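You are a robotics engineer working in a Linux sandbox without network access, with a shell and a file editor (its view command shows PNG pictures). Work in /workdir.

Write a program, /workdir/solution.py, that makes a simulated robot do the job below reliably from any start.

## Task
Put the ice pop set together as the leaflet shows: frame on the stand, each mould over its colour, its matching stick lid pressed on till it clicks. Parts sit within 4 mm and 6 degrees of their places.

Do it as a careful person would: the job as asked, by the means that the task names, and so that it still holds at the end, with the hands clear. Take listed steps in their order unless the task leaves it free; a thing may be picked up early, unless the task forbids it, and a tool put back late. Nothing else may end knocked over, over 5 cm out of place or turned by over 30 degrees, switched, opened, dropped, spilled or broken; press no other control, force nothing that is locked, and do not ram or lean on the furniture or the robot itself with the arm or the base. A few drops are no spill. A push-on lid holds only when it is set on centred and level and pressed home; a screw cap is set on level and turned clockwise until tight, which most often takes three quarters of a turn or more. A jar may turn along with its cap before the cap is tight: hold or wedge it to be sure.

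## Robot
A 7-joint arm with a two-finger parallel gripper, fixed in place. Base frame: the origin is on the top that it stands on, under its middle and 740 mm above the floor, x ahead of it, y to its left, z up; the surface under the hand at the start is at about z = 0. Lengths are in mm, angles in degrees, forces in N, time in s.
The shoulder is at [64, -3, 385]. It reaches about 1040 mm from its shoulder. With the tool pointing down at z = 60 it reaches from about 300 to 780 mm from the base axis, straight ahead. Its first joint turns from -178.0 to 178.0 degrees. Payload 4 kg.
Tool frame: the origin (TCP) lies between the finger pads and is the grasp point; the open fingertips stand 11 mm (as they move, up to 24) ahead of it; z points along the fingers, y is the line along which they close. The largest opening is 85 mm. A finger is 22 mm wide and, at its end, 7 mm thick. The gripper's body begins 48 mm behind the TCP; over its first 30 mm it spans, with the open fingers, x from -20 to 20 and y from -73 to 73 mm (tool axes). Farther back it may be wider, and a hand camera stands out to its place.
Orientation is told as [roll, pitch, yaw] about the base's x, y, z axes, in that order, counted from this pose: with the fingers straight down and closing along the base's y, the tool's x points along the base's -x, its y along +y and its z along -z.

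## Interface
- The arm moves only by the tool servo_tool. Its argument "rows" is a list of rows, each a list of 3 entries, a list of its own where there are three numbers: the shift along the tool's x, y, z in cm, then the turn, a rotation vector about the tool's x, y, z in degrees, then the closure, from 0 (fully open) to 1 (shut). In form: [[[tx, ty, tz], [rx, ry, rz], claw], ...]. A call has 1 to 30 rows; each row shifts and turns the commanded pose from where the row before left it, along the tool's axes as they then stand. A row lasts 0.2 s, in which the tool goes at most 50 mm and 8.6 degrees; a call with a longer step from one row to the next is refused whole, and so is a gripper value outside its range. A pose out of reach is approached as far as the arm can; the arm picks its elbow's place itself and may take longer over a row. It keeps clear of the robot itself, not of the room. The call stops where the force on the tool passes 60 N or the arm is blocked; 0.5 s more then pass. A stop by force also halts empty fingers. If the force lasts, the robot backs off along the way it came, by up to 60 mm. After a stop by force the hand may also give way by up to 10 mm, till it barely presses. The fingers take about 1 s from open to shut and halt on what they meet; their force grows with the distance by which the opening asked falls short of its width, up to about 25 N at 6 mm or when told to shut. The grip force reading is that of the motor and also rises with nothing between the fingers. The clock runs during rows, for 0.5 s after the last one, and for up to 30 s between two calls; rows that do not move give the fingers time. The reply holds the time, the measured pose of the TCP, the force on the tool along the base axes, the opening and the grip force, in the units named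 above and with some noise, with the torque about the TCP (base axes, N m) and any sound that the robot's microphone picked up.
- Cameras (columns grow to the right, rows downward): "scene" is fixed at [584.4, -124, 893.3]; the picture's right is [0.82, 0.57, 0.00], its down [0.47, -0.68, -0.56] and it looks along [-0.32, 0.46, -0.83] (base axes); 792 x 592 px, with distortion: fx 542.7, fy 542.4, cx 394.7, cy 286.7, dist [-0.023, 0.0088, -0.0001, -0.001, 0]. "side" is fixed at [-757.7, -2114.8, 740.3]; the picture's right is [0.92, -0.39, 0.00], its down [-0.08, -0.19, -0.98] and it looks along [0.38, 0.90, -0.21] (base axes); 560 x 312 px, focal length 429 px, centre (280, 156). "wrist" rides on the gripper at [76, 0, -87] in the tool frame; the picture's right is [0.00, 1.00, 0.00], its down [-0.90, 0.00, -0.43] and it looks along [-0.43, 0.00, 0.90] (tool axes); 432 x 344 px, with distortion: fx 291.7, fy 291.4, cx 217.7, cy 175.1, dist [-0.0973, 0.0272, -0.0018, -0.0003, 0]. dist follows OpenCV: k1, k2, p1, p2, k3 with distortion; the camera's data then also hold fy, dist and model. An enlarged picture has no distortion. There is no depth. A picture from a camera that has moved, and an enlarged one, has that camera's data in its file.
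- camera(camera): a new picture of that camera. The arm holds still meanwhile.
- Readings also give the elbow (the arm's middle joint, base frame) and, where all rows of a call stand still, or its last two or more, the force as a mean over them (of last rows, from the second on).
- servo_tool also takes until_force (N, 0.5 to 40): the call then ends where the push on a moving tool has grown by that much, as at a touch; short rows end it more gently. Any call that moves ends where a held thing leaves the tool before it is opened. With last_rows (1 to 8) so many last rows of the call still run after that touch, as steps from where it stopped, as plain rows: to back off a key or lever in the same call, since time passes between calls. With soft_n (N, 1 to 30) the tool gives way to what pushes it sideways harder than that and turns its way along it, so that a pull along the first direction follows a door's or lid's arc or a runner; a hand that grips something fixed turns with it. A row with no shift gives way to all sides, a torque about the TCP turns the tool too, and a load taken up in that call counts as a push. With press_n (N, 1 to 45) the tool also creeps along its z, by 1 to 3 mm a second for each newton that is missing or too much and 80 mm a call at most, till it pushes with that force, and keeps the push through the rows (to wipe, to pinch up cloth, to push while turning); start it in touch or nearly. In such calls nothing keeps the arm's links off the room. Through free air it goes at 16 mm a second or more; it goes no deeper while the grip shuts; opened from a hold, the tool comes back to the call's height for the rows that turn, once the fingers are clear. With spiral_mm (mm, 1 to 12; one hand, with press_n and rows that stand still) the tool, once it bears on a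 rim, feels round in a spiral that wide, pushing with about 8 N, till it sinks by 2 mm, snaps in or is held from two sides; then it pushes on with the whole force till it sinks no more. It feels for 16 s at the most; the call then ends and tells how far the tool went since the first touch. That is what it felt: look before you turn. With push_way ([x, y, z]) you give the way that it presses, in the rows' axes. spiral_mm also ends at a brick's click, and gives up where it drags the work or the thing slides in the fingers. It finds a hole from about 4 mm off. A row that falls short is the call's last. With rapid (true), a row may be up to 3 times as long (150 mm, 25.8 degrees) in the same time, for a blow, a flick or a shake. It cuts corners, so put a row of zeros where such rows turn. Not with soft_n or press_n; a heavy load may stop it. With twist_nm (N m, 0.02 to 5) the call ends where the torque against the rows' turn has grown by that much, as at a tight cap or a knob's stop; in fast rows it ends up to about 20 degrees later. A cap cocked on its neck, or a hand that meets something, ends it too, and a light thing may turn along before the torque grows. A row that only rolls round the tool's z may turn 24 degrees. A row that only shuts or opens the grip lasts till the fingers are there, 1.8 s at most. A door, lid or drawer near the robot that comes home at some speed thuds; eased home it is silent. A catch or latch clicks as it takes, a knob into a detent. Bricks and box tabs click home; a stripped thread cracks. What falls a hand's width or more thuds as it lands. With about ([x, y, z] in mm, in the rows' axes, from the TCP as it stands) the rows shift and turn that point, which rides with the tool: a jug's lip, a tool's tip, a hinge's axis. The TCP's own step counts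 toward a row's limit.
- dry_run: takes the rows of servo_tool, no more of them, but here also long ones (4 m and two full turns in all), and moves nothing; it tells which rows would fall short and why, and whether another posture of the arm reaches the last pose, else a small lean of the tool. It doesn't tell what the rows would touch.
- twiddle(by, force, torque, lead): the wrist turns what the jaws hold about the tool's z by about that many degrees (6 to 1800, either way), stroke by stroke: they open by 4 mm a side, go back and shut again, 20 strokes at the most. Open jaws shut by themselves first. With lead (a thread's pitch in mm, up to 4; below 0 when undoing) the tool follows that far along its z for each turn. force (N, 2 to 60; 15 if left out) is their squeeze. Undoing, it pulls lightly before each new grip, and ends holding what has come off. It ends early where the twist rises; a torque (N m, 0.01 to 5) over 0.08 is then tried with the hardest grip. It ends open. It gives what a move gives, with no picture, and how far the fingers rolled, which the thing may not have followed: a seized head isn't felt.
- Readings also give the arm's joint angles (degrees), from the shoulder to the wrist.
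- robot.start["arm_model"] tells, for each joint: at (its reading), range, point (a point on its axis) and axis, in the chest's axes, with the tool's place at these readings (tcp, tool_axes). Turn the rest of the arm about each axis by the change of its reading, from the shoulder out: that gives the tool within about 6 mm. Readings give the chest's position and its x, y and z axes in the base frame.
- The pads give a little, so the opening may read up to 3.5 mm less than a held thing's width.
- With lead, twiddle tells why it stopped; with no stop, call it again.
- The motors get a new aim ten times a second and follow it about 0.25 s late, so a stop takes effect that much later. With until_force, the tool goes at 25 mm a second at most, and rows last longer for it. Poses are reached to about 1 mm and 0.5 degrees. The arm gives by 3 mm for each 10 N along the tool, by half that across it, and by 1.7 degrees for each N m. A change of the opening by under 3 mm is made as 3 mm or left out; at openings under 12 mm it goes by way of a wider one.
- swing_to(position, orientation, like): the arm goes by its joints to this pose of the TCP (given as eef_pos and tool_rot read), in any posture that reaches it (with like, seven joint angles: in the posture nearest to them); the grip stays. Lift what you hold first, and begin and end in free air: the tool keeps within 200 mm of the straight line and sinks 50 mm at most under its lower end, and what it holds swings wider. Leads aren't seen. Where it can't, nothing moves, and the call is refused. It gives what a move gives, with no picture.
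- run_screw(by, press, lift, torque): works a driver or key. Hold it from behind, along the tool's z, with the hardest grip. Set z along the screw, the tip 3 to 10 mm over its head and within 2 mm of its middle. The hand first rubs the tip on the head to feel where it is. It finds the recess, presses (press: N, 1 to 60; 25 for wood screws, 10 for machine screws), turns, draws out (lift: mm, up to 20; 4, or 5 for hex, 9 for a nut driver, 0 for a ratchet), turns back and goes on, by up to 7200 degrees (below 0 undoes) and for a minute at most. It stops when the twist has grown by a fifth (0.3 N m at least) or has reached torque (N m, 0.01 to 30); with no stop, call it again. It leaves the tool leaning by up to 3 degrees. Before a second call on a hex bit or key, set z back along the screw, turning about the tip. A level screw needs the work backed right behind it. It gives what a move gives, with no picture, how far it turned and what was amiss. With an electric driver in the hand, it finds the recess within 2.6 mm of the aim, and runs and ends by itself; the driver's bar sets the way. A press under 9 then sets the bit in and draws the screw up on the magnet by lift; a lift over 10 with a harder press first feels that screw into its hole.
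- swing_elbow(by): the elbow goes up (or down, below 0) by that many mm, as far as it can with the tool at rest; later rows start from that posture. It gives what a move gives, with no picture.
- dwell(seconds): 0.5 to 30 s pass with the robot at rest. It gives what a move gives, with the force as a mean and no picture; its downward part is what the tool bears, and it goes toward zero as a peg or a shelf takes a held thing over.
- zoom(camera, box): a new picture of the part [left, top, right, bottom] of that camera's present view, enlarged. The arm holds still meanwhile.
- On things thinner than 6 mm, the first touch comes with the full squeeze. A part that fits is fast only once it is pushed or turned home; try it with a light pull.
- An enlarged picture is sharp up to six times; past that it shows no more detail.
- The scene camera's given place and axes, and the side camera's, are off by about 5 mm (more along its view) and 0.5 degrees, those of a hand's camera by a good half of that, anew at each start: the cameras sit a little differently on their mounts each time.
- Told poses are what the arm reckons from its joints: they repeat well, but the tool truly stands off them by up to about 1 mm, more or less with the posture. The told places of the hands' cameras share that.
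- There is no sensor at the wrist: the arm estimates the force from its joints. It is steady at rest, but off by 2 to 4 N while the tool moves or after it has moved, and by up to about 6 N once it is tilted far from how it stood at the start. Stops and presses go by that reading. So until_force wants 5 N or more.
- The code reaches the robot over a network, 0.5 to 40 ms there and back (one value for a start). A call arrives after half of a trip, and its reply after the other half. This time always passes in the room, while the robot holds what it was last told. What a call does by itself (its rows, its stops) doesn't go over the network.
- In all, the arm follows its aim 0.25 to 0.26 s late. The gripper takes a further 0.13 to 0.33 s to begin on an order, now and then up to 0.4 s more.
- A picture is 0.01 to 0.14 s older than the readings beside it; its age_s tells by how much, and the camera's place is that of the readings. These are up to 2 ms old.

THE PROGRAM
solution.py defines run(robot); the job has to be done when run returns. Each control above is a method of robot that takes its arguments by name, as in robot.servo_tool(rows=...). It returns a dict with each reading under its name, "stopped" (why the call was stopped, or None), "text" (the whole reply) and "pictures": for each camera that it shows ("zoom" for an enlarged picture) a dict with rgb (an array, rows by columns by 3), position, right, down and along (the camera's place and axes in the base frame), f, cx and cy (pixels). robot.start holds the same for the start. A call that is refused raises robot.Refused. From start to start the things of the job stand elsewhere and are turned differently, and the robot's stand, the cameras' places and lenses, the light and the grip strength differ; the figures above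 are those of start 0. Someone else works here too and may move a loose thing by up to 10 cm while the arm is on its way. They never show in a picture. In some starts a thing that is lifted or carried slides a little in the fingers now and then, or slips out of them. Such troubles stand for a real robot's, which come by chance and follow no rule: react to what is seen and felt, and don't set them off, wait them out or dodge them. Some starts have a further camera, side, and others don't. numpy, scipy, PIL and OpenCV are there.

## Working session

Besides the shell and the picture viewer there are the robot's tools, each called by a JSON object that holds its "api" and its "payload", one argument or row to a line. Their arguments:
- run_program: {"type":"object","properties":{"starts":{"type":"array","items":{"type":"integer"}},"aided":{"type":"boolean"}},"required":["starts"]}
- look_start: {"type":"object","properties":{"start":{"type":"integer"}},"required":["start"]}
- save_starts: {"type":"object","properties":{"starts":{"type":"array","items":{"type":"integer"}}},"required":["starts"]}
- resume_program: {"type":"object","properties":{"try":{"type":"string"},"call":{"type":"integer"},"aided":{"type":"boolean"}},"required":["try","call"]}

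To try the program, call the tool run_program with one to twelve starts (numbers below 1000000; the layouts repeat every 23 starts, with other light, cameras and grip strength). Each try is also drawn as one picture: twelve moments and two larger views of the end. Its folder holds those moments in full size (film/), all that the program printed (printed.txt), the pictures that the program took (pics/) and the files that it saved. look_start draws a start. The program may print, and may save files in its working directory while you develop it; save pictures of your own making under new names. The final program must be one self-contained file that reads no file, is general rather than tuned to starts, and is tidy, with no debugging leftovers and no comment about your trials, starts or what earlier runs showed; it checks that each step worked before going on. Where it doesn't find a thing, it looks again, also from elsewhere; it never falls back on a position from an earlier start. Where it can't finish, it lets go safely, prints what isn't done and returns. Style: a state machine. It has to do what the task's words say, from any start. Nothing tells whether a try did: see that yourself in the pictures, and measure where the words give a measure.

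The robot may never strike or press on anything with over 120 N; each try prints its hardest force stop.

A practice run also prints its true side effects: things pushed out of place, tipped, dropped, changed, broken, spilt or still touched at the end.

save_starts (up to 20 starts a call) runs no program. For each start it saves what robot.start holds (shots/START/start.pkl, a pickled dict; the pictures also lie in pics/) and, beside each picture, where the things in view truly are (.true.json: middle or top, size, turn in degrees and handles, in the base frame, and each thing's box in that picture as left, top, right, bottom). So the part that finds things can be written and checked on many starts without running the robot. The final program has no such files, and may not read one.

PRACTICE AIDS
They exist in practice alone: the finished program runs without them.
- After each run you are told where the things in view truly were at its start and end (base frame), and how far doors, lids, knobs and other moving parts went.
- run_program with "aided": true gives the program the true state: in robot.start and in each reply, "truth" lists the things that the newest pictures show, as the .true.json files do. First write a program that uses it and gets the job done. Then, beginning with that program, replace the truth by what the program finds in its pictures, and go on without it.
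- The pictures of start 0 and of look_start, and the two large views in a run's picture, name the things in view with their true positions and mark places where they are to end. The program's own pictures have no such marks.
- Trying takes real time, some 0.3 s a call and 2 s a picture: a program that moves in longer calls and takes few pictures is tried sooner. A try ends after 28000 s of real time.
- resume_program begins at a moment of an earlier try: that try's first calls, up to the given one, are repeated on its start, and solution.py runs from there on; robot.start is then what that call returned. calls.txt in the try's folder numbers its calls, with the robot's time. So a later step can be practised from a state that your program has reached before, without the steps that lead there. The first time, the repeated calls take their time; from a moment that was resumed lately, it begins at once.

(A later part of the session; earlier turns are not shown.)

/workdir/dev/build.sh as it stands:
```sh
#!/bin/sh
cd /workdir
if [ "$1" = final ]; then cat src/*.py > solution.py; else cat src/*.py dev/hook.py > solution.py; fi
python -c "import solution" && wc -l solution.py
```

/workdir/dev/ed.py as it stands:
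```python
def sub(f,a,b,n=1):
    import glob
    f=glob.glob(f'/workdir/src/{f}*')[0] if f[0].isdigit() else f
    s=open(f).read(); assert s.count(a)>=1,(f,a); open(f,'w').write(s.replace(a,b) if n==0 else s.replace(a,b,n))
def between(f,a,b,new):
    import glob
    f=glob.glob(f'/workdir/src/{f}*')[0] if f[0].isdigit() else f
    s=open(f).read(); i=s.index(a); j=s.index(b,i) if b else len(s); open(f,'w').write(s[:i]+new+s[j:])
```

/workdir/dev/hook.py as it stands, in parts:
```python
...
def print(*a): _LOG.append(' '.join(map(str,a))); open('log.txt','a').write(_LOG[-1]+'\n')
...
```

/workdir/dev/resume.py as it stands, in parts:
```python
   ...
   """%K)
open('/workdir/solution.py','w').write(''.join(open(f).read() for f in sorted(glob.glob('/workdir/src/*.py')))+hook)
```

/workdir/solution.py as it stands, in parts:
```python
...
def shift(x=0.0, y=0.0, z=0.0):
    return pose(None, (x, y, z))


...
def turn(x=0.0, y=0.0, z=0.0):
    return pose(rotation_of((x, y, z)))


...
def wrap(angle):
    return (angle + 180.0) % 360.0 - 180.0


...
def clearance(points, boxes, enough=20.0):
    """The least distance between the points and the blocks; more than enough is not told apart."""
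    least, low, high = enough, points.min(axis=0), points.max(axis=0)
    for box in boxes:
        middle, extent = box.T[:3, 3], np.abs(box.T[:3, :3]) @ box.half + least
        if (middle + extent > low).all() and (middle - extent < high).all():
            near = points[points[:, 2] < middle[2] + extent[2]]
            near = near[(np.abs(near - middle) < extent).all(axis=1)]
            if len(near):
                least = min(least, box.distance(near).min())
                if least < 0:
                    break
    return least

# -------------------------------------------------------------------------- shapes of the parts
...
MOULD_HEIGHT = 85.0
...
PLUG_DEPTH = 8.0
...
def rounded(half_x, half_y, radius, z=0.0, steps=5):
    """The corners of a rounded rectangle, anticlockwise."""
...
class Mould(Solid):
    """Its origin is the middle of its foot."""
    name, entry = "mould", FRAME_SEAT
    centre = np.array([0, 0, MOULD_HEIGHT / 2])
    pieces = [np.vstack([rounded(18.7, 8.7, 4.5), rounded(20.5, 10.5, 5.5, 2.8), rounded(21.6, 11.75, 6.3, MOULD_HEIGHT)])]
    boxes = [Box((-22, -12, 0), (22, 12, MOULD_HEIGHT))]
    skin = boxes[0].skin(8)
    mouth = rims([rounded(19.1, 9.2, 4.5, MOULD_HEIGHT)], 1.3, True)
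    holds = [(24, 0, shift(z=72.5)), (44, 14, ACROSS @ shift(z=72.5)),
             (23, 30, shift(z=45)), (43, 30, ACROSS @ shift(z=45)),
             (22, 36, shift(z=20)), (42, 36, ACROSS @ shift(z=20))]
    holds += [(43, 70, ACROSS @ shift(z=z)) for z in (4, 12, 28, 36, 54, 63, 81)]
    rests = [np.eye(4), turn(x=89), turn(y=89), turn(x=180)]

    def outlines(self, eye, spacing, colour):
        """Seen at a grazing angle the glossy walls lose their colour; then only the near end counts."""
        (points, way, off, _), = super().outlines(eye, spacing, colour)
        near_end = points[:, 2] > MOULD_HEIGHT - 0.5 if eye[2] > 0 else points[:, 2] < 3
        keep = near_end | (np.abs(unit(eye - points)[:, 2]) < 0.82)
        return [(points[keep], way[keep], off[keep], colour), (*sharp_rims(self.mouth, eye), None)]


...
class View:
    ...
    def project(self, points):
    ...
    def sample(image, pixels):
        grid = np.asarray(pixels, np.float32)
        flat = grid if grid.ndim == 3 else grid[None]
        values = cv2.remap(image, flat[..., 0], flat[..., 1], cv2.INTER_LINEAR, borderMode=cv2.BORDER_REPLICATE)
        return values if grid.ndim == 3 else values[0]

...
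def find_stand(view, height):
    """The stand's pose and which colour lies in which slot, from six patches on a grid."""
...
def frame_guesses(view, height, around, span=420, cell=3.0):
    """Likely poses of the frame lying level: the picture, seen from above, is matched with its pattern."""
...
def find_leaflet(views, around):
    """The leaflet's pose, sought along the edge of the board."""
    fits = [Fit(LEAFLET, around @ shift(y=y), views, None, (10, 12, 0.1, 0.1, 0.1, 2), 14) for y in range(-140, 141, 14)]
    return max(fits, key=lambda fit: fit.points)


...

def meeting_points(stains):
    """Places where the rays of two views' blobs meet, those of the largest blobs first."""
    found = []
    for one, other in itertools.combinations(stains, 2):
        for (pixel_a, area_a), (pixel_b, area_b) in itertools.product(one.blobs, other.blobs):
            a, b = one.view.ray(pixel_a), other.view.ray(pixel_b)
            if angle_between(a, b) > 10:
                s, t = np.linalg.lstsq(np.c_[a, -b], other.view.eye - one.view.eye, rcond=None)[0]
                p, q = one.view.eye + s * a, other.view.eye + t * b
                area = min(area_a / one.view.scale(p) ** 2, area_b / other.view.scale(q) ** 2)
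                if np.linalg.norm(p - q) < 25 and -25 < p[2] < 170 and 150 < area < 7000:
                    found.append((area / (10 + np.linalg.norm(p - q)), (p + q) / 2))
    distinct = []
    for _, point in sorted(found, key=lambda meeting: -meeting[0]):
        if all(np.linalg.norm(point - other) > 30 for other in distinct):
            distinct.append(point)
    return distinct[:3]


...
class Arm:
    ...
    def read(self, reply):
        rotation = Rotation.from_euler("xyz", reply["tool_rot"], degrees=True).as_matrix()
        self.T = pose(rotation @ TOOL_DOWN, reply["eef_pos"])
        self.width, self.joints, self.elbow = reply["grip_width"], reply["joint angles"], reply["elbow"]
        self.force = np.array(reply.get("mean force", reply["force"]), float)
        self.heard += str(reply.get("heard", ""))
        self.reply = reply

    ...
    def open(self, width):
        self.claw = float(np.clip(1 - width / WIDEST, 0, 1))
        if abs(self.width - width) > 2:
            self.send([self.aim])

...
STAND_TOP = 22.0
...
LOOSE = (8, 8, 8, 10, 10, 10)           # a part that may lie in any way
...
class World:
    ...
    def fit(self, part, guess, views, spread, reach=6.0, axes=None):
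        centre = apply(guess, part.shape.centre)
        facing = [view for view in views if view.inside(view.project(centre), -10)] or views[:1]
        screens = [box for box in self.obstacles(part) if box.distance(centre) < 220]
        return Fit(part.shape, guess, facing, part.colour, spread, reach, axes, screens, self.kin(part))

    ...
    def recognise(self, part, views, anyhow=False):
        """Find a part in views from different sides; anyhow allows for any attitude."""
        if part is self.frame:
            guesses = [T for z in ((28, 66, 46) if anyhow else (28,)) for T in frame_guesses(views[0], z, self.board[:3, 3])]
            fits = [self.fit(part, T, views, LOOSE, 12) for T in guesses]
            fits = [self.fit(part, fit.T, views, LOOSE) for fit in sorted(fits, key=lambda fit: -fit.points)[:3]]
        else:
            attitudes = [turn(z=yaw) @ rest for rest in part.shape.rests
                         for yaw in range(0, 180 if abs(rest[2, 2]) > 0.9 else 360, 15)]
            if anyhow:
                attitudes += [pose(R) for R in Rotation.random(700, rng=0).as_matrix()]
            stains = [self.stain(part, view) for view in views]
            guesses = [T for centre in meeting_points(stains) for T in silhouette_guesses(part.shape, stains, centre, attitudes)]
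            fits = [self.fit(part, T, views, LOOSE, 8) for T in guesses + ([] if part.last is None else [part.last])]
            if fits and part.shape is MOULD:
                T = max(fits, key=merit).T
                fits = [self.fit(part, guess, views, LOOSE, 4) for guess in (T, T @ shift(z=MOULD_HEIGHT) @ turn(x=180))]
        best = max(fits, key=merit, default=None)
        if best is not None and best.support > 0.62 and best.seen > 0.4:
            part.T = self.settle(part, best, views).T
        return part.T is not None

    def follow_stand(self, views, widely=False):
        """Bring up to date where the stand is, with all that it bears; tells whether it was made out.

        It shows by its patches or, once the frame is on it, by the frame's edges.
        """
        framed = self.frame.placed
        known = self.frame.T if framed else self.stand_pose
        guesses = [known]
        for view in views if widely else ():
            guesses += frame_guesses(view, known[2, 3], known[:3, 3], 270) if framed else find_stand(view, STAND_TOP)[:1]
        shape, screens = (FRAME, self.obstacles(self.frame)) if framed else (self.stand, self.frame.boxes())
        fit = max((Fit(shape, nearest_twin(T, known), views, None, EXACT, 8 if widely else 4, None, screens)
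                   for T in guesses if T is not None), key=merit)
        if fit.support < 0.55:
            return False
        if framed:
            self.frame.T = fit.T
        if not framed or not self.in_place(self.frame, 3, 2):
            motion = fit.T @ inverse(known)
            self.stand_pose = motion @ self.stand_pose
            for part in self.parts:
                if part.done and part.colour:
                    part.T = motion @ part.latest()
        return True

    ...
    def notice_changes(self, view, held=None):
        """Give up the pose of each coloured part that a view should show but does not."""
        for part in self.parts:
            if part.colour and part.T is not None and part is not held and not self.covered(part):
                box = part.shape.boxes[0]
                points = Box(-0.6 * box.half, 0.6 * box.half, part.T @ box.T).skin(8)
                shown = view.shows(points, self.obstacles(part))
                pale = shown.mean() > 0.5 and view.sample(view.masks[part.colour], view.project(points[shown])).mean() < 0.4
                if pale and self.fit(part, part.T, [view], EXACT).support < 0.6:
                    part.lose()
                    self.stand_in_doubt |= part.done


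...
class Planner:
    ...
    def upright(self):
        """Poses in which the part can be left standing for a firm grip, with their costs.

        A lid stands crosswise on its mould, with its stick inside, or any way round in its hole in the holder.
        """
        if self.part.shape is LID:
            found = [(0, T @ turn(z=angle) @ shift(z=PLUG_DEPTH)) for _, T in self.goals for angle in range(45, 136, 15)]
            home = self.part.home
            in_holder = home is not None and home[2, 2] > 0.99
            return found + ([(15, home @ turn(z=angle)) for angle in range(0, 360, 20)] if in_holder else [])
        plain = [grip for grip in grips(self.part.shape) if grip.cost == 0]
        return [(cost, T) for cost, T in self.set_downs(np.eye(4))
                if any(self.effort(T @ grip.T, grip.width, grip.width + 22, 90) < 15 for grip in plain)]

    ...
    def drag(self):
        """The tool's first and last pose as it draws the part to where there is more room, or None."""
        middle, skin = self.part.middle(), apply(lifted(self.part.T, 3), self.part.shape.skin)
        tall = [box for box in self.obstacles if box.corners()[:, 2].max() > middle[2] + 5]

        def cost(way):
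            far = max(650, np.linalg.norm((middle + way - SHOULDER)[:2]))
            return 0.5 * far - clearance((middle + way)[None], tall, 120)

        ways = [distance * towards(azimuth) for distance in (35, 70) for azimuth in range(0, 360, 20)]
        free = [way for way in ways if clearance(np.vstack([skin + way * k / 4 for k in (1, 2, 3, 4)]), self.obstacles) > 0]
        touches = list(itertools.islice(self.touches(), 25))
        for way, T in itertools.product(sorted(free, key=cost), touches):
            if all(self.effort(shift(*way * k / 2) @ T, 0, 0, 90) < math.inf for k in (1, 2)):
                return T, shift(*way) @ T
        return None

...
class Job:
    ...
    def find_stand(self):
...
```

```bash
cd /workdir; cat > /tmp/e.py <<'E'
exec(open('/workdir/dev/ed.py').read())
sub('10','''rounded(20.5, 10.5, 5.5, 2.8), rounded(21.6''','''rounded(20.5, 10.5, 5.5, 2.8),
                         rounded(21.6''')
sub('20','''(10, 12, 0.1, 0.1, 0.1, 2), 14) for y in range(-140, 141, 14)]''','''(10, 12, 0.1, 0.1, 0.1, 2), 14)
            for y in range(-140, 141, 14)]''')
sub('40','''            guesses = [T for z in ((28, 66, 46) if anyhow else (28,)) for T in frame_guesses(views[0], z, self.board[:3, 3])]''',
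'''            heights = (28, 66, 46) if anyhow else (28,)
            guesses = [T for z in heights for T in frame_guesses(views[0], z, self.board[:3, 3])]''')
sub('40','''meeting_points(stains) for T in silhouette''','''meeting_points(stains)
                       for T in silhouette''')
sub('40','''                fits = [self.fit(part, guess, views, LOOSE, 4) for guess in (T, T @ shift(z=MOULD_HEIGHT) @ turn(x=180))]''',
'''                upended = T @ shift(z=MOULD_HEIGHT) @ turn(x=180)
                fits = [self.fit(part, guess, views, LOOSE, 4) for guess in (T, upended)]''')
sub('40','''            guesses += frame_guesses(view, known[2, 3], known[:3, 3], 270) if framed else find_stand(view, STAND_TOP)[:1]''',
'''            if framed:
                guesses += frame_guesses(view, known[2, 3], known[:3, 3], 270)
            else:
                guesses.append(find_stand(view, STAND_TOP)[0])''')
sub('40','''                pale = shown.mean() > 0.5 and view.sample(view.masks[part.colour], view.project(points[shown])).mean() < 0.4''',
'''                tinted = view.sample(view.masks[part.colour], view.project(points))
                pale = shown.mean() > 0.5 and tinted[shown].mean() < 0.4''')
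sub('50','''shift(z=PLUG_DEPTH)) for _, T in self.goals for angle''','''shift(z=PLUG_DEPTH))
                     for _, T in self.goals for angle''')
sub('50','''        free = [way for way in ways if clearance(np.vstack''','''        free = [way for way in ways
                if clearance(np.vstack''')
sub('00','''        return least
''','''        return least
''') if False else None
import glob,re
fs=sorted(glob.glob('/workdir/src/*.py'))
for i,f in enumerate(fs):
    s=open(f).read().strip('\n')+'\n'
    open(f,'w').write(('\n\n' if i else '')+s)
E
python /tmp/e.py; dev/build.sh final; awk 'length>120' solution.py; python - <<'E'
import ast,re,collections
src=open('/workdir/solution.py').read(); t=ast.parse(src)
defs=set()
for n in ast.walk(t):
    if isinstance(n,(ast.FunctionDef,ast.ClassDef)): defs.add(n.name)
    if isinstance(n,ast.Name) and isinstance(n.ctx,ast.Store): defs.add(n.id)
    if isinstance(n,ast.Attribute) and isinstance(n.ctx,ast.Store): defs.add(n.attr)
used=collections.Counter()
for n in ast.walk(t):
    if isinstance(n,ast.Name) and isinstance(n.ctx,ast.Load): used[n.id]+=1
    if isinstance(n,ast.Attribute) and isinstance(n.ctx,ast.Load): used[n.attr]+=1
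print('unused',[d for d in defs if not used[d]])
for f in ast.walk(t):
    if isinstance(f,ast.FunctionDef):
        st={n.id for n in ast.walk(f) if isinstance(n,ast.Name) and isinstance(n.ctx,ast.Store)}|{a.arg for a in f.args.args}
        ld={n.id for n in ast.walk(f) if isinstance(n,ast.Name) and isinstance(n.ctx,ast.Load)}
        if st-ld-{'_','self'}: print(f.name,st-ld-{'_','self'})
print([m for m in ('contextlib','dataclasses','functools','itertools','math','cv2','np','Rotation') if not used[m]])
E
grep -n -i -E "truth|open\(.*['\"]|debug|trial|start [0-9]" solution.py | head; sed -n '/^class Job/,/^    def calibrate/p' solution.py | sed -n 1,150p
```

```text
1878 solution.py
unused ['__init__', '_', 'wrap']
outlines {'spacing', 'colour', 'eye'}
outlines {'spacing', 'colour', 'eye'}
outlines {'spacing', 'colour'}
[]
class Job:
    """Each state is a method that returns the next one; a Setback leads to recover."""

    def __init__(self, robot):
        self.robot, self.arm, self.world = robot, Arm(robot), World()
        self.cameras = {"wrist": Camera(), "scene": Camera()}
        self.eye = inverse(self.arm.T) @ told_place(robot.start["pictures"]["wrist"])
        self.first_views = [self.view_of(robot.start, name) for name in self.cameras]
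        self.part = self.move = self.origin = None
        self.held = self.held_bias = None       # the held part's pose in the tool's axes
        self.tries = self.inspections = self.setbacks = 0

    def run(self):
        state = self.unwind
        while state is not None:
            try:
                state = state()
            except (Setback, self.robot.Refused) as setback:
                print(f"{state.__name__}: {setback}")
                self.setbacks += 1
                state = self.recover if self.setbacks < ALL_SETBACKS + 3 else None
        left = [part.name for part in self.world.parts if not part.placed]
        print("Not done: " + ", ".join(left) if left else "The ice pop set is put together.")

    # ---- looking and travelling

    def view_of(self, reply, camera):
        """The hand camera's place is reckoned from the tool's, so that what it sees agrees with the fingers."""
        picture = reply["pictures"][camera]
        told = self.arm.T @ self.eye if camera == "wrist" else told_place(picture)
        return View(picture, self.cameras[camera], told, self.arm.screens())

    def look(self, camera="wrist"):
        view = self.view_of(self.robot.camera(camera=camera), camera)
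        if self.held is not None:
            self.part.T = self.arm.T @ self.held
        if camera == "wrist" and self.world.board is not None:
            self.world.notice_changes(view, None if self.held is None else self.part)
        return view

    def airspace(self):
        """What the empty hand keeps clear of: all that is known, and wherever a part could have been put."""
        return self.world.hazards() + [Box((-2000, -2000, 0), (2000, 2000, HIGHEST_PART))]

    def way_to(self, target):
        """The legs of a free way that the arm can follow, or None."""
        if self.held is None:
            opening = round(max(self.arm.width, WIDEST * (1 - self.arm.claw)))
            legs = route(self.arm.aim, target, hand_skin(opening), self.airspace())
        else:
            skin = loaded_skin(self.part.shape, inverse(self.held), self.move.grip.width)
            legs = route(self.arm.aim, target, skin, self.world.hazards(self.part))
        return legs if legs is not None and self.arm.reaches(legs) else None

    def go_to_any(self, targets):
        """Go to the first of some poses to which there is a way; tells whether there was one."""
        for target in itertools.islice(targets, 6):
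            legs = self.way_to(target)
            if legs is not None:
                for leg in legs:
                    self.arm.move(leg)
                return True
        return False

    def travel(self, target):
        if not self.go_to_any([target]):
            raise Setback("there is no free way")

    def untwist(self):
        """Should the arm be twisted, go up to the middle of its range and straighten it there."""
        arm = self.arm
        if arm.is_twisted():
            azimuth = np.clip(posture(arm.aim)[0], -60, 60)
            places = itertools.product((400, 500), (0, -35, 35))
            if self.go_to_any(pose_of(azimuth + aside, radius, 440, 0, 0, 0) for radius, aside in places):
                if arm.is_twisted():
                    arm.straighten()

    def aimed(self, point, distance, lean, spin):
        """A tool pose from which the hand camera sees a point well above the fingers."""
        T = pose_of(heading(point - SHOULDER), 0, 0, *lean, spin)
        T[:3, 3] = point - T[:3, :3] @ apply(self.eye, distance * unit(np.array([0, -0.14, 1])))
        return T

    def is_free(self, T):
        return strain(T) < math.inf and clearance(apply(T, hand_skin(85)), self.airspace()) > 15

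    def look_around(self, point, distance, count, part=None):
        """Views of a point from different sides."""
        poses = [self.aimed(point, distance, lean, spin) for lean in LEANS for spin in range(-100, 101, 40)]
        around = point + Box((-15, -15, 0), (15, 15, 30)).corners()
        screens = [box for box in self.world.obstacles(part) if 8 < box.distance(point) < 300]
        options = []
        for T in poses:
            eye = (T @ self.eye)[:3, 3]
            slant = angle_between(eye - point, UP)
            if slant < 60 and strain(T) < math.inf:
                options.append((strain(T) + 0.4 * max(slant, 15) + 60 * hidden_by(screens, eye, around).mean(), T, eye))
        views = []

        def cost(option):
            alike = sum(max(0, 36 - angle_between(option[2] - point, view.eye - point)) for view in views)
            return option[0] + 3 * alike + 0.08 * gap(option[1], self.arm.aim)[1]

        self.arm.claw = 0.0
        for _ in range(count):
            self.untwist()
            if self.go_to_any(T for _, T, _ in sorted(options, key=cost) if self.is_free(T)):
                views.append(self.look())
        return views

    def sweep(self, part):
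        """Wide views: of where the part last was, from the scene camera, then of all the table."""
        if part.last is not None:
            yield from self.look_around(part.middle() * (1, 1, 0) + (0, 0, 50), 380, 1, part)
        yield self.look("scene")
        for x, y in ((0, 0), (0, 300), (0, -300), (200, 450), (-220, 400), (0, 550), (-250, 100), (220, -350)):
            yield from self.look_around(apply(self.world.board, (x, y, 30)), 480, 1, part)
        yield self.look("scene")

    def hints(self, part, view):
        """Places at which a view suggests a part."""
        if part is self.world.frame:
            fits = [self.world.fit(part, T, [view], LOOSE, 12)
                    for z in (28, 60) for T in frame_guesses(view, z, self.world.board[:3, 3])[:3]]
            best = max(fits, key=lambda fit: fit.points)
            return [best.T[:3, 3]] if best.support > 0.35 else []
        spots = [(view.on_level(pixel, 45), area) for pixel, area in self.world.stain(part, view).blobs]
        return [point for point, area in spots if point is not None and 250 < area / view.scale(point) ** 2 < 7000
                and (np.abs(apply(inverse(self.world.board), point)[:2]) < (420, 650)).all()][:2]

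    def lost(self):
        return [part for part in self.world.parts if part.T is None and part.setbacks < MOST_SETBACKS]

    # ---- getting to know the table

    def unwind(self):
        """Rise, and roll the wrist back towards the middle of its range."""
        arm, spin = self.arm, posture(self.arm.aim)[5]
        if abs(spin) > 120 and spin * arm.joints[6] < 0:
            spin -= math.copysign(360, spin)
        risen = lifted(arm.aim, max(0.0, 340 - arm.aim[2, 3]))
        unwound = pose(rotation_of((0, 0, np.clip(spin, -90, 90) - spin)) @ risen[:3, :3], risen[:3, 3])
        arm.move(glide(arm.aim, risen, 40) + glide(risen, unwound, 40))
        return self.find_stand

    def find_stand(self):
        world, views, self.first_views = self.world, self.first_views, []
        for azimuth in (35, 0, 70, -35, -70, None):
            for view in views:
```

```bash
cd /workdir; python - <<'E'
exec(open('/workdir/dev/ed.py').read())
between('00','def wrap(angle):','def angle_between','')
E
grep -n "wrap(" dev/hook.py src/*.py; dev/build.sh final; cp solution.py dev/final_038.py; tail -5 solution.py
```

```text
1874 solution.py
        self.travel(pose_of(heading(self.world.stand_pose[:3, 3] - SHOULDER), 420, 330, 0, 0, 0))


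def run(robot):
    Job(robot).run()
```

{"api": "run_program", "payload": {
  "starts": [5002,5003,5004,5005,5006,5007,5008,5009,5010,5011,5012,5013]
}}

```text
start 5002: the program ran to its end; ended at 394 s after 353 calls; force stops 0; side effects: none; picture: runs/038_start5002/film.png
truly, at the start (base frame, mm): white frame middle [405.0, 270.0, 34.0], turned -90.0 degrees; red pop mould middle [371.0, 673.0, 57.0], turned -167.0 degrees; orange pop mould middle [218.0, 439.0, 57.0], turned 162.0 degrees; yellow pop mould middle [295.0, 545.0, 57.0], turned -125.0 degrees; green pop mould middle [278.0, 677.0, 57.0], turned 148.0 degrees; blue pop mould middle [443.0, 607.0, 57.0], turned -25.0 degrees; purple pop mould middle [162.0, 598.0, 57.0], turned 89.0 degrees; red stick lid middle [245.0, -50.0, 66.0], turned -90.0 degrees; orange stick lid middle [395.0, 35.0, 66.0], turned -90.0 degrees; yellow stick lid middle [320.0, 35.0, 66.0], turned -90.0 degrees; green stick lid middle [395.0, -50.0, 66.0], turned -90.0 degrees; blue stick lid middle [245.0, 35.0, 66.0], turned -90.0 degrees; purple stick lid middle [320.0, -50.0, 66.0], turned -90.0 degrees; leaflet middle [605.0, 294.0, 133.0], turned -89.0 degrees; grey prep board middle [300.0, 270.0, 36.0], turned -90.0 degrees
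truly, at the end (base frame, mm): white frame middle [224.0, 271.0, 72.0], turned -90.0 degrees; red pop mould middle [259.0, 340.0, 65.0], turned -90.0 degrees; orange pop mould middle [260.0, 272.0, 65.0], turned -90.0 degrees; yellow pop mould middle [261.0, 202.0, 65.0], turned -90.0 degrees; green pop mould middle [188.0, 339.0, 65.0], turned 90.0 degrees; blue pop mould middle [190.0, 271.0, 65.0], turned -90.0 degrees; purple pop mould middle [188.0, 203.0, 65.0], turned 90.0 degrees; red stick lid middle [259.0, 340.0, 94.0], turned 90.0 degrees; orange stick lid middle [260.0, 272.0, 94.0], turned -90.0 degrees; yellow stick lid middle [261.0, 202.0, 94.0], turned -90.0 degrees; green stick lid middle [188.0, 339.0, 94.0], turned 90.0 degrees; blue stick lid middle [190.0, 271.0, 94.0], turned -90.0 degrees; purple stick lid middle [188.0, 203.0, 94.0], turned 89.0 degrees; steel stand middle [225.0, 270.0, 43.0], turned -90.0 degrees; grey prep board middle [300.0, 270.0, 36.0], turned -90.0 degrees; leaflet middle [605.0, 294.0, 133.0], turned -89.0 degrees
carry: stopped in row 2: the held thing left the tool
The ice pop set is put together.

start 5003: the program ran to its end; ended at 353 s after 331 calls; force stops 0; side effects: none; picture: runs/038_start5003/film.png
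truly, at the start (base frame, mm): white frame middle [405.0, 270.0, 34.0], turned -90.0 degrees; red pop mould middle [373.0, 640.0, 57.0], turned -81.0 degrees; orange pop mould middle [194.0, 560.0, 57.0], turned -88.0 degrees; yellow pop mould middle [439.0, 547.0, 57.0], turned -40.0 degrees; green pop mould middle [290.0, 677.0, 57.0], turned -151.0 degrees; blue pop mould middle [465.0, 632.0, 57.0], turned 178.0 degrees; purple pop mould middle [169.0, 476.0, 57.0], turned 156.0 degrees; red stick lid middle [245.0, -50.0, 66.0], turned -90.0 degrees; orange stick lid middle [395.0, 35.0, 66.0], turned -90.0 degrees; yellow stick lid middle [320.0, 35.0, 66.0], turned -90.0 degrees; green stick lid middle [395.0, -50.0, 66.0], turned -90.0 degrees; blue stick lid middle [245.0, 35.0, 66.0], turned -90.0 degrees; purple stick lid middle [320.0, -50.0, 66.0], turned -90.0 degrees; steel stand middle [225.0, 270.0, 43.0], turned -90.0 degrees; grey prep board middle [300.0, 270.0, 36.0], turned -90.0 degrees; leaflet middle [605.0, 278.0, 133.0], turned -93.0 degrees
truly, at the end (base frame, mm): white frame middle [225.0, 271.0, 72.0], turned -90.0 degrees; red pop mould middle [261.0, 339.0, 65.0], turned -90.0 degrees; orange pop mould middle [261.0, 269.0, 65.0], turned -90.0 degrees; yellow pop mould middle [262.0, 204.0, 65.0], turned -90.0 degrees; green pop mould middle [190.0, 340.0, 65.0], turned -90.0 degrees; blue pop mould middle [190.0, 271.0, 65.0], turned 90.0 degrees; purple pop mould middle [189.0, 202.0, 65.0], turned 90.0 degrees; red stick lid middle [261.0, 339.0, 94.0], turned 90.0 degrees; orange stick lid middle [261.0, 269.0, 94.0], turned -90.0 degrees; yellow stick lid middle [262.0, 204.0, 94.0], turned -90.0 degrees; green stick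 lid middle [190.0, 340.0, 94.0], turned 89.0 degrees; blue stick lid middle [190.0, 271.0, 94.0], turned -91.0 degrees; purple stick lid middle [189.0, 202.0, 94.0], turned 90.0 degrees; steel stand middle [225.0, 270.0, 43.0], turned -90.0 degrees; grey prep board middle [300.0, 270.0, 36.0], turned -90.0 degrees; leaflet middle [605.0, 278.0, 133.0], turned -93.0 degrees
The ice pop set is put together.

start 5004: the program ran to its end; ended at 354 s after 326 calls; force stops 0; side effects: none; picture: runs/038_start5004/film.png
truly, at the start (base frame, mm): white frame middle [455.0, 320.0, 34.0], turned -90.0 degrees; red pop mould middle [369.0, 693.0, 57.0], turned -172.0 degrees; orange pop mould middle [263.0, 700.0, 57.0], turned -90.0 degrees; yellow pop mould middle [451.0, 727.0, 57.0], turned -178.0 degrees; green pop mould middle [336.0, 556.0, 57.0], turned -113.0 degrees; blue pop mould middle [481.0, 590.0, 57.0], turned -160.0 degrees; purple pop mould middle [211.0, 549.0, 57.0], turned -23.0 degrees; red stick lid middle [295.0, 0.0, 66.0], turned -90.0 degrees; orange stick lid middle [445.0, 85.0, 66.0], turned -90.0 degrees; yellow stick lid middle [370.0, 85.0, 66.0], turned -90.0 degrees; green stick lid middle [445.0, 0.0, 66.0], turned -90.0 degrees; blue stick lid middle [295.0, 85.0, 66.0], turned -90.0 degrees; purple stick lid middle [370.0, 0.0, 66.0], turned -90.0 degrees; steel stand middle [275.0, 320.0, 43.0], turned -90.0 degrees; grey prep board middle [350.0, 320.0, 36.0], turned -90.0 degrees; leaflet middle [661.0, 298.0, 133.0], turned -91.0 degrees
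truly, at the end (base frame, mm): white frame middle [275.0, 321.0, 72.0], turned -90.0 degrees; red pop mould middle [312.0, 388.0, 65.0], turned -90.0 degrees; orange pop mould middle [313.0, 321.0, 65.0], turned -90.0 degrees; yellow pop mould middle [312.0, 253.0, 65.0], turned 90.0 degrees; green pop mould middle [240.0, 389.0, 65.0], turned -90.0 degrees; blue pop mould middle [239.0, 322.0, 65.0], turned -90.0 degrees; purple pop mould middle [240.0, 254.0, 65.0], turned -90.0 degrees; red stick lid middle [312.0, 388.0, 94.0], turned -90.0 degrees; orange stick lid middle [313.0, 321.0, 94.0], turned -90.0 degrees; yellow stick lid middle [312.0, 253.0, 94.0], turned -90.0 degrees; green stick lid middle [240.0, 389.0, 94.0], turned -91.0 degrees; blue stick lid middle [239.0, 322.0, 94.0], turned -90.0 degrees; purple stick lid middle [240.0, 254.0, 94.0], turned -90.0 degrees; steel stand middle [275.0, 320.0, 43.0], turned -90.0 degrees; grey prep board middle [350.0, 320.0, 36.0], turned -90.0 degrees; leaflet middle [661.0, 298.0, 133.0], turned -91.0 degrees
The ice pop set is put together.

start 5005: the program ran to its end; ended at 360 s after 326 calls; force stops 0; side effects: none; picture: runs/038_start5005/film.png
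truly, at the start (base frame, mm): white frame middle [455.0, 320.0, 34.0], turned -90.0 degrees; red pop mould middle [407.0, 613.0, 57.0], turned 91.0 degrees; orange pop mould middle [232.0, 572.0, 57.0], turned 11.0 degrees; yellow pop mould middle [432.0, 677.0, 57.0], turned -178.0 degrees; green pop mould middle [496.0, 708.0, 57.0], turned -177.0 degrees; blue pop mould middle [328.0, 707.0, 57.0], turned -87.0 degrees; purple pop mould middle [253.0, 482.0, 57.0], turned 16.0 degrees; red stick lid middle [295.0, 0.0, 66.0], turned -90.0 degrees; orange stick lid middle [445.0, 85.0, 66.0], turned -90.0 degrees; yellow stick lid middle [370.0, 85.0, 66.0], turned -90.0 degrees; green stick lid middle [445.0, 0.0, 66.0], turned -90.0 degrees; blue stick lid middle [295.0, 85.0, 66.0], turned -90.0 degrees; purple stick lid middle [370.0, 0.0, 66.0], turned -90.0 degrees; steel stand middle [275.0, 320.0, 43.0], turned -90.0 degrees
truly, at the end (base frame, mm): white frame middle [275.0, 321.0, 72.0], turned -90.0 degrees; red pop mould middle [310.0, 388.0, 65.0], turned 90.0 degrees; orange pop mould middle [311.0, 321.0, 65.0], turned 90.0 degrees; yellow pop mould middle [311.0, 252.0, 65.0], turned 90.0 degrees; green pop mould middle [240.0, 388.0, 65.0], turned 90.0 degrees; blue pop mould middle [240.0, 321.0, 65.0], turned -90.0 degrees; purple pop mould middle [239.0, 254.0, 65.0], turned 90.0 degrees; red stick lid middle [310.0, 388.0, 94.0], turned -90.0 degrees; orange stick lid middle [311.0, 321.0, 94.0], turned -89.0 degrees; yellow stick lid middle [311.0, 252.0, 94.0], turned -90.0 degrees; green stick lid middle [240.0, 388.0, 94.0], turned 90.0 degrees; blue stick lid middle [240.0, 321.0, 94.0], turned -90.0 degrees; purple stick lid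 middle [239.0, 254.0, 94.0], turned -90.0 degrees; steel stand middle [275.0, 320.0, 43.0], turned -90.0 degrees; grey prep board middle [350.0, 320.0, 36.0], turned -90.0 degrees; leaflet middle [650.0, 353.0, 133.0], turned -90.0 degrees
The ice pop set is put together.

start 5006: the program ran to its end; ended at 331 s after 327 calls; force stops 0; side effects: none; picture: runs/038_start5006/film.png
truly, at the start (base frame, mm): white frame middle [455.0, 370.0, 34.0], turned -90.0 degrees; red pop mould middle [496.0, 709.0, 57.0], turned -159.0 degrees; orange pop mould middle [222.0, 683.0, 57.0], turned 8.0 degrees; yellow pop mould middle [384.0, 775.0, 57.0], turned -98.0 degrees; green pop mould middle [505.0, 761.0, 57.0], turned 154.0 degrees; blue pop mould middle [331.0, 670.0, 57.0], turned -130.0 degrees; purple pop mould middle [207.0, 543.0, 57.0], turned 43.0 degrees; red stick lid middle [295.0, 50.0, 66.0], turned -90.0 degrees; orange stick lid middle [445.0, 135.0, 66.0], turned -90.0 degrees; yellow stick lid middle [370.0, 135.0, 66.0], turned -90.0 degrees; green stick lid middle [445.0, 50.0, 66.0], turned -90.0 degrees; blue stick lid middle [295.0, 135.0, 66.0], turned -90.0 degrees; purple stick lid middle [370.0, 50.0, 66.0], turned -90.0 degrees; leaflet middle [653.0, 349.0, 133.0], turned -93.0 degrees; grey prep board middle [350.0, 370.0, 36.0], turned -90.0 degrees; steel stand middle [275.0, 370.0, 43.0], turned -90.0 degrees
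truly, at the end (base frame, mm): white frame middle [276.0, 371.0, 72.0], turned -90.0 degrees; red pop mould middle [313.0, 439.0, 65.0], turned -90.0 degrees; orange pop mould middle [312.0, 371.0, 65.0], turned 90.0 degrees; yellow pop mould middle [312.0, 302.0, 65.0], turned -90.0 degrees; green pop mould middle [241.0, 437.0, 65.0], turned 90.0 degrees; blue pop mould middle [240.0, 370.0, 65.0], turned -90.0 degrees; purple pop mould middle [241.0, 303.0, 65.0], turned 90.0 degrees; red stick lid middle [313.0, 439.0, 94.0], turned -90.0 degrees; orange stick lid middle [312.0, 371.0, 94.0], turned -90.0 degrees; yellow stick lid middle [312.0, 302.0, 94.0], turned -90.0 degrees; green stick lid middle [241.0, 437.0, 94.0], turned -90.0 degrees; blue stick lid middle [240.0, 370.0, 94.0], turned -90.0 degrees; purple stick lid middle [241.0, 303.0, 94.0], turned -90.0 degrees; steel stand middle [275.0, 370.0, 43.0], turned -90.0 degrees; grey prep board middle [350.0, 370.0, 36.0], turned -90.0 degrees; leaflet middle [653.0, 349.0, 133.0], turned -93.0 degrees
The ice pop set is put together.

start 5007: the program ran to its end; ended at 489 s after 432 calls; force stops 0; side effects: none; picture: runs/038_start5007/film.png
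truly, at the start (base frame, mm): white frame middle [455.0, 320.0, 34.0], turned -90.0 degrees; red pop mould middle [511.0, 585.0, 57.0], turned 92.0 degrees; orange pop mould middle [224.0, 539.0, 57.0], turned 147.0 degrees; yellow pop mould middle [445.0, 555.0, 57.0], turned -90.0 degrees; green pop mould middle [502.0, 711.0, 57.0], turned 133.0 degrees; blue pop mould middle [321.0, 673.0, 57.0], turned 151.0 degrees; purple pop mould middle [295.0, 555.0, 57.0], turned -90.0 degrees; red stick lid middle [295.0, 0.0, 66.0], turned -90.0 degrees; orange stick lid middle [445.0, 85.0, 66.0], turned -90.0 degrees; yellow stick lid middle [370.0, 85.0, 66.0], turned -90.0 degrees; green stick lid middle [445.0, 0.0, 66.0], turned -90.0 degrees; blue stick lid middle [295.0, 85.0, 66.0], turned -90.0 degrees; purple stick lid middle [370.0, 0.0, 66.0], turned -90.0 degrees; leaflet middle [663.0, 266.0, 133.0], turned -89.0 degrees; grey prep board middle [350.0, 320.0, 36.0], turned -90.0 degrees; steel stand middle [275.0, 320.0, 43.0], turned -90.0 degrees
truly, at the end (base frame, mm): white frame middle [276.0, 320.0, 72.0], turned -90.0 degrees; red pop mould middle [312.0, 389.0, 65.0], turned 90.0 degrees; orange pop mould middle [312.0, 322.0, 65.0], turned 90.0 degrees; yellow pop mould middle [312.0, 253.0, 65.0], turned -90.0 degrees; green pop mould middle [240.0, 389.0, 65.0], turned -90.0 degrees; blue pop mould middle [241.0, 320.0, 65.0], turned 90.0 degrees; purple pop mould middle [241.0, 251.0, 65.0], turned -90.0 degrees; red stick lid middle [312.0, 389.0, 94.0], turned -90.0 degrees; orange stick lid middle [312.0, 322.0, 94.0], turned -90.0 degrees; yellow stick lid middle [312.0, 253.0, 94.0], turned -90.0 degrees; green stick lid middle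 [240.0, 389.0, 94.0], turned 90.0 degrees; blue stick lid middle [241.0, 320.0, 94.0], turned -90.0 degrees; purple stick lid middle [241.0, 251.0, 94.0], turned 90.0 degrees; steel stand middle [275.0, 320.0, 43.0], turned -90.0 degrees; grey prep board middle [350.0, 320.0, 36.0], turned -90.0 degrees; leaflet middle [663.0, 266.0, 133.0], turned -89.0 degrees
carry: stopped in row 7: the held thing left the tool
carry: stopped in row 8: the held thing left the tool
The ice pop set is put together.

start 5008: the program ran to its end; ended at 365 s after 322 calls; force stops 0; side effects: none; picture: runs/038_start5008/film.png
truly, at the start (base frame, mm): white frame middle [455.0, 220.0, 34.0], turned -90.0 degrees; red pop mould middle [406.0, 614.0, 57.0], turned 30.0 degrees; orange pop mould middle [208.0, 446.0, 57.0], turned 123.0 degrees; yellow pop mould middle [497.0, 620.0, 57.0], turned 128.0 degrees; green pop mould middle [307.0, 624.0, 57.0], turned -92.0 degrees; blue pop mould middle [493.0, 473.0, 57.0], turned -106.0 degrees; purple pop mould middle [204.0, 567.0, 57.0], turned 153.0 degrees; red stick lid middle [295.0, -100.0, 66.0], turned -90.0 degrees; orange stick lid middle [445.0, -15.0, 66.0], turned -90.0 degrees; yellow stick lid middle [370.0, -15.0, 66.0], turned -90.0 degrees; green stick lid middle [445.0, -100.0, 66.0], turned -90.0 degrees; blue stick lid middle [295.0, -15.0, 66.0], turned -90.0 degrees; purple stick lid middle [370.0, -100.0, 66.0], turned -90.0 degrees; steel stand middle [275.0, 220.0, 43.0], turned -90.0 degrees; grey prep board middle [350.0, 220.0, 36.0], turned -90.0 degrees; leaflet middle [657.0, 272.0, 133.0], turned -89.0 degrees
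truly, at the end (base frame, mm): white frame middle [275.0, 221.0, 72.0], turned -90.0 degrees; red pop mould middle [311.0, 290.0, 65.0], turned 90.0 degrees; orange pop mould middle [311.0, 221.0, 65.0], turned 90.0 degrees; yellow pop mould middle [313.0, 152.0, 65.0], turned 90.0 degrees; green pop mould middle [240.0, 288.0, 65.0], turned -90.0 degrees; blue pop mould middle [238.0, 222.0, 65.0], turned -90.0 degrees; purple pop mould middle [239.0, 154.0, 65.0], turned 90.0 degrees; red stick lid middle [311.0, 290.0, 94.0], turned 90.0 degrees; orange stick lid middle [311.0, 221.0, 94.0], turned 90.0 degrees; yellow stick lid middle [313.0, 152.0, 94.0], turned 89.0 degrees; green stick lid middle [240.0, 288.0, 94.0], turned 89.0 degrees; blue stick lid middle [238.0, 222.0, 94.0], turned -90.0 degrees; purple stick lid middle [239.0, 154.0, 94.0], turned 90.0 degrees; steel stand middle [275.0, 220.0, 43.0], turned -90.0 degrees; grey prep board middle [350.0, 220.0, 36.0], turned -90.0 degrees; leaflet middle [657.0, 272.0, 133.0], turned -89.0 degrees
The ice pop set is put together.

start 5009: the program ran to its end; ended at 415 s after 371 calls; force stops 0; side effects: none; picture: runs/038_start5009/film.png
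truly, at the start (base frame, mm): white frame middle [405.0, 270.0, 34.0], turned -90.0 degrees; red pop mould middle [345.0, 632.0, 57.0], turned 100.0 degrees; orange pop mould middle [234.0, 447.0, 57.0], turned 132.0 degrees; yellow pop mould middle [395.0, 505.0, 57.0], turned -90.0 degrees; green pop mould middle [533.0, 571.0, 11.0], turned -79.0 degrees; blue pop mould middle [282.0, 618.0, 57.0], turned 58.0 degrees; purple pop mould middle [189.0, 524.0, 57.0], turned 150.0 degrees; red stick lid middle [245.0, -50.0, 66.0], turned -90.0 degrees; orange stick lid middle [395.0, 35.0, 66.0], turned -90.0 degrees; yellow stick lid middle [320.0, 35.0, 66.0], turned -90.0 degrees; green stick lid middle [395.0, -50.0, 66.0], turned -90.0 degrees; blue stick lid middle [245.0, 35.0, 66.0], turned -90.0 degrees; purple stick lid middle [320.0, -50.0, 66.0], turned -90.0 degrees; leaflet middle [604.0, 304.0, 133.0], turned -88.0 degrees; steel stand middle [225.0, 270.0, 43.0], turned -90.0 degrees; grey prep board middle [300.0, 270.0, 36.0], turned -90.0 degrees
truly, at the end (base frame, mm): white frame middle [225.0, 271.0, 72.0], turned -90.0 degrees; red pop mould middle [262.0, 337.0, 65.0], turned 90.0 degrees; orange pop mould middle [261.0, 269.0, 65.0], turned 90.0 degrees; yellow pop mould middle [262.0, 202.0, 65.0], turned -90.0 degrees; green pop mould middle [191.0, 340.0, 65.0], turned -90.0 degrees; blue pop mould middle [190.0, 271.0, 65.0], turned 90.0 degrees; purple pop mould middle [190.0, 202.0, 65.0], turned 90.0 degrees; red stick lid middle [262.0, 337.0, 94.0], turned 90.0 degrees; orange stick lid middle [261.0, 269.0, 94.0], turned -90.0 degrees; yellow stick lid middle [262.0, 202.0, 94.0], turned -90.0 degrees; green stick lid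 middle [191.0, 340.0, 94.0], turned 89.0 degrees; blue stick lid middle [190.0, 271.0, 94.0], turned -90.0 degrees; purple stick lid middle [190.0, 202.0, 94.0], turned 90.0 degrees; steel stand middle [225.0, 270.0, 43.0], turned -90.0 degrees; grey prep board middle [300.0, 270.0, 36.0], turned -90.0 degrees; leaflet middle [604.0, 304.0, 133.0], turned -88.0 degrees
The ice pop set is put together.

start 5010: the program ran to its end; ended at 441 s after 359 calls; force stops 0; side effects: none; picture: runs/038_start5010/film.png
truly, at the start (base frame, mm): white frame middle [455.0, 220.0, 34.0], turned -90.0 degrees; red pop mould middle [513.0, 496.0, 57.0], turned 47.0 degrees; orange pop mould middle [197.0, 520.0, 57.0], turned 131.0 degrees; yellow pop mould middle [337.0, 687.0, 11.0], turned 180.0 degrees; green pop mould middle [339.0, 494.0, 57.0], turned -75.0 degrees; blue pop mould middle [497.0, 616.0, 57.0], turned 118.0 degrees; purple pop mould middle [246.0, 592.0, 57.0], turned -57.0 degrees; red stick lid middle [295.0, -100.0, 66.0], turned -90.0 degrees; orange stick lid middle [445.0, -15.0, 66.0], turned -90.0 degrees; yellow stick lid middle [370.0, -15.0, 66.0], turned -90.0 degrees; green stick lid middle [445.0, -100.0, 66.0], turned -90.0 degrees; blue stick lid middle [295.0, -15.0, 66.0], turned -90.0 degrees; purple stick lid middle [370.0, -100.0, 66.0], turned -90.0 degrees; steel stand middle [275.0, 220.0, 43.0], turned -90.0 degrees
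truly, at the end (base frame, mm): white frame middle [275.0, 220.0, 72.0], turned -90.0 degrees; red pop mould middle [312.0, 288.0, 65.0], turned 91.0 degrees; orange pop mould middle [312.0, 219.0, 65.0], turned 90.0 degrees; yellow pop mould middle [311.0, 153.0, 65.0], turned 90.0 degrees; green pop mould middle [240.0, 288.0, 65.0], turned -89.0 degrees; blue pop mould middle [238.0, 222.0, 65.0], turned -90.0 degrees; purple pop mould middle [240.0, 152.0, 65.0], turned -91.0 degrees; red stick lid middle [312.0, 288.0, 94.0], turned 91.0 degrees; orange stick lid middle [312.0, 219.0, 94.0], turned 91.0 degrees; yellow stick lid middle [311.0, 153.0, 94.0], turned 90.0 degrees; green stick lid middle [240.0, 288.0, 94.0], turned 91.0 degrees; blue stick lid middle [238.0, 222.0, 94.0], turned -90.0 degrees; purple stick lid middle [240.0, 152.0, 94.0], turned 89.0 degrees; steel stand middle [275.0, 220.0, 43.0], turned -90.0 degrees; grey prep board middle [350.0, 220.0, 36.0], turned -90.0 degrees; leaflet middle [659.0, 246.0, 133.0], turned -92.0 degrees
The ice pop set is put together.

start 5011: the program ran to its end; ended at 339 s after 331 calls; force stops 0; side effects: none; picture: runs/038_start5011/film.png
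truly, at the start (base frame, mm): white frame middle [455.0, 320.0, 34.0], turned -90.0 degrees; red pop mould middle [418.0, 556.0, 57.0], turned -89.0 degrees; orange pop mould middle [236.0, 637.0, 57.0], turned -158.0 degrees; yellow pop mould middle [488.0, 714.0, 57.0], turned 46.0 degrees; green pop mould middle [389.0, 689.0, 57.0], turned -9.0 degrees; blue pop mould middle [519.0, 615.0, 57.0], turned 43.0 degrees; purple pop mould middle [229.0, 693.0, 57.0], turned 179.0 degrees; red stick lid middle [295.0, 0.0, 66.0], turned -90.0 degrees; orange stick lid middle [445.0, 85.0, 66.0], turned -90.0 degrees; yellow stick lid middle [370.0, 85.0, 66.0], turned -90.0 degrees; green stick lid middle [445.0, 0.0, 66.0], turned -90.0 degrees; blue stick lid middle [295.0, 85.0, 66.0], turned -90.0 degrees; purple stick lid middle [370.0, 0.0, 66.0], turned -90.0 degrees; leaflet middle [646.0, 316.0, 133.0], turned -91.0 degrees; grey prep board middle [350.0, 320.0, 36.0], turned -90.0 degrees; steel stand middle [275.0, 320.0, 43.0], turned -90.0 degrees
truly, at the end (base frame, mm): white frame middle [275.0, 321.0, 72.0], turned -90.0 degrees; red pop mould middle [311.0, 388.0, 65.0], turned -90.0 degrees; orange pop mould middle [311.0, 320.0, 65.0], turned -90.0 degrees; yellow pop mould middle [311.0, 252.0, 65.0], turned 90.0 degrees; green pop mould middle [239.0, 388.0, 65.0], turned -90.0 degrees; blue pop mould middle [239.0, 321.0, 65.0], turned 89.0 degrees; purple pop mould middle [240.0, 252.0, 65.0], turned 90.0 degrees; red stick lid middle [311.0, 388.0, 94.0], turned -90.0 degrees; orange stick lid middle [311.0, 320.0, 94.0], turned -90.0 degrees; yellow stick lid middle [311.0, 252.0, 94.0], turned -90.0 degrees; green stick lid middle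 [239.0, 388.0, 94.0], turned 90.0 degrees; blue stick lid middle [239.0, 321.0, 94.0], turned -90.0 degrees; purple stick lid middle [240.0, 252.0, 94.0], turned -90.0 degrees; steel stand middle [275.0, 320.0, 43.0], turned -90.0 degrees; grey prep board middle [350.0, 320.0, 36.0], turned -90.0 degrees; leaflet middle [646.0, 316.0, 133.0], turned -91.0 degrees
The ice pop set is put together.

start 5012: the program ran to its end; ended at 579 s after 483 calls; force stops 0; side effects: none; picture: runs/038_start5012/film.png
truly, at the start (base frame, mm): white frame middle [455.0, 270.0, 34.0], turned -90.0 degrees; red pop mould middle [445.0, 748.0, 11.0], turned -168.0 degrees; orange pop mould middle [243.0, 620.0, 57.0], turned -179.0 degrees; yellow pop mould middle [378.0, 547.0, 57.0], turned 17.0 degrees; green pop mould middle [354.0, 679.0, 57.0], turned -14.0 degrees; blue pop mould middle [305.0, 433.0, 57.0], turned -161.0 degrees; purple pop mould middle [249.0, 527.0, 57.0], turned 170.0 degrees; red stick lid middle [295.0, -50.0, 66.0], turned -90.0 degrees; orange stick lid middle [445.0, 35.0, 66.0], turned -90.0 degrees; yellow stick lid middle [370.0, 35.0, 66.0], turned -90.0 degrees; green stick lid middle [445.0, -50.0, 66.0], turned -90.0 degrees; blue stick lid middle [295.0, 35.0, 66.0], turned -90.0 degrees; purple stick lid middle [370.0, -50.0, 66.0], turned -90.0 degrees; grey prep board middle [350.0, 270.0, 36.0], turned -90.0 degrees; leaflet middle [647.0, 245.0, 133.0], turned -91.0 degrees; steel stand middle [275.0, 270.0, 43.0], turned -90.0 degrees
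truly, at the end (base frame, mm): white frame middle [274.0, 271.0, 72.0], turned -90.0 degrees; red pop mould middle [310.0, 338.0, 65.0], turned 90.0 degrees; orange pop mould middle [311.0, 271.0, 65.0], turned -90.0 degrees; yellow pop mould middle [311.0, 202.0, 65.0], turned 90.0 degrees; green pop mould middle [239.0, 338.0, 65.0], turned 90.0 degrees; blue pop mould middle [238.0, 270.0, 65.0], turned -90.0 degrees; purple pop mould middle [238.0, 204.0, 65.0], turned 91.0 degrees; red stick lid middle [310.0, 338.0, 94.0], turned 90.0 degrees; orange stick lid middle [311.0, 271.0, 94.0], turned -90.0 degrees; yellow stick lid middle [311.0, 202.0, 94.0], turned -90.0 degrees; green stick lid middle [239.0, 338.0, 94.0], turned 90.0 degrees; blue stick lid middle [238.0, 270.0, 94.0], turned -90.0 degrees; purple stick lid middle [238.0, 204.0, 94.0], turned 90.0 degrees; steel stand middle [275.0, 270.0, 43.0], turned -90.0 degrees; grey prep board middle [350.0, 270.0, 36.0], turned -90.0 degrees; leaflet middle [647.0, 245.0, 133.0], turned -91.0 degrees
carry: stopped in row 2: the held thing left the tool
carry: stopped in row 5: the held thing left the tool
carry: stopped in row 11: the held thing left the tool
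The ice pop set is put together.

start 5013: the program ran to its end; ended at 404 s after 407 calls; force stops 0; side effects: none; picture: runs/038_start5013/film.png
truly, at the start (base frame, mm): white frame middle [455.0, 370.0, 34.0], turned -90.0 degrees; red pop mould middle [303.0, 536.0, 57.0], turned 92.0 degrees; orange pop mould middle [209.0, 530.0, 57.0], turned -160.0 degrees; yellow pop mould middle [497.0, 601.0, 57.0], turned 51.0 degrees; green pop mould middle [421.0, 768.0, 57.0], turned -90.0 degrees; blue pop mould middle [495.0, 666.0, 57.0], turned -162.0 degrees; purple pop mould middle [237.0, 598.0, 57.0], turned -13.0 degrees; red stick lid middle [295.0, 50.0, 66.0], turned -90.0 degrees; orange stick lid middle [445.0, 135.0, 66.0], turned -90.0 degrees; yellow stick lid middle [370.0, 135.0, 66.0], turned -90.0 degrees; green stick lid middle [445.0, 50.0, 66.0], turned -90.0 degrees; blue stick lid middle [295.0, 135.0, 66.0], turned -90.0 degrees; purple stick lid middle [370.0, 50.0, 66.0], turned -90.0 degrees; steel stand middle [275.0, 370.0, 43.0], turned -90.0 degrees; grey prep board middle [350.0, 370.0, 36.0], turned -90.0 degrees
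truly, at the end (base frame, mm): white frame middle [275.0, 370.0, 72.0], turned -90.0 degrees; red pop mould middle [312.0, 439.0, 65.0], turned 90.0 degrees; orange pop mould middle [312.0, 369.0, 65.0], turned -90.0 degrees; yellow pop mould middle [311.0, 301.0, 65.0], turned 90.0 degrees; green pop mould middle [239.0, 438.0, 65.0], turned -90.0 degrees; blue pop mould middle [240.0, 369.0, 65.0], turned -90.0 degrees; purple pop mould middle [240.0, 304.0, 65.0], turned 90.0 degrees; red stick lid middle [312.0, 439.0, 94.0], turned -90.0 degrees; orange stick lid middle [312.0, 369.0, 94.0], turned -90.0 degrees; yellow stick lid middle [311.0, 301.0, 94.0], turned -90.0 degrees; green stick lid middle [239.0, 438.0, 94.0], turned -91.0 degrees; blue stick lid middle [240.0, 369.0, 94.0], turned -91.0 degrees; purple stick lid middle [240.0, 304.0, 94.0], turned -90.0 degrees; steel stand middle [275.0, 370.0, 43.0], turned -90.0 degrees; grey prep board middle [350.0, 370.0, 36.0], turned -90.0 degrees; leaflet middle [652.0, 399.0, 133.0], turned -87.0 degrees
carry: stopped in row 8: the held thing left the tool
carry: stopped in row 10: the held thing left the tool
The ice pop set is put together.
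```

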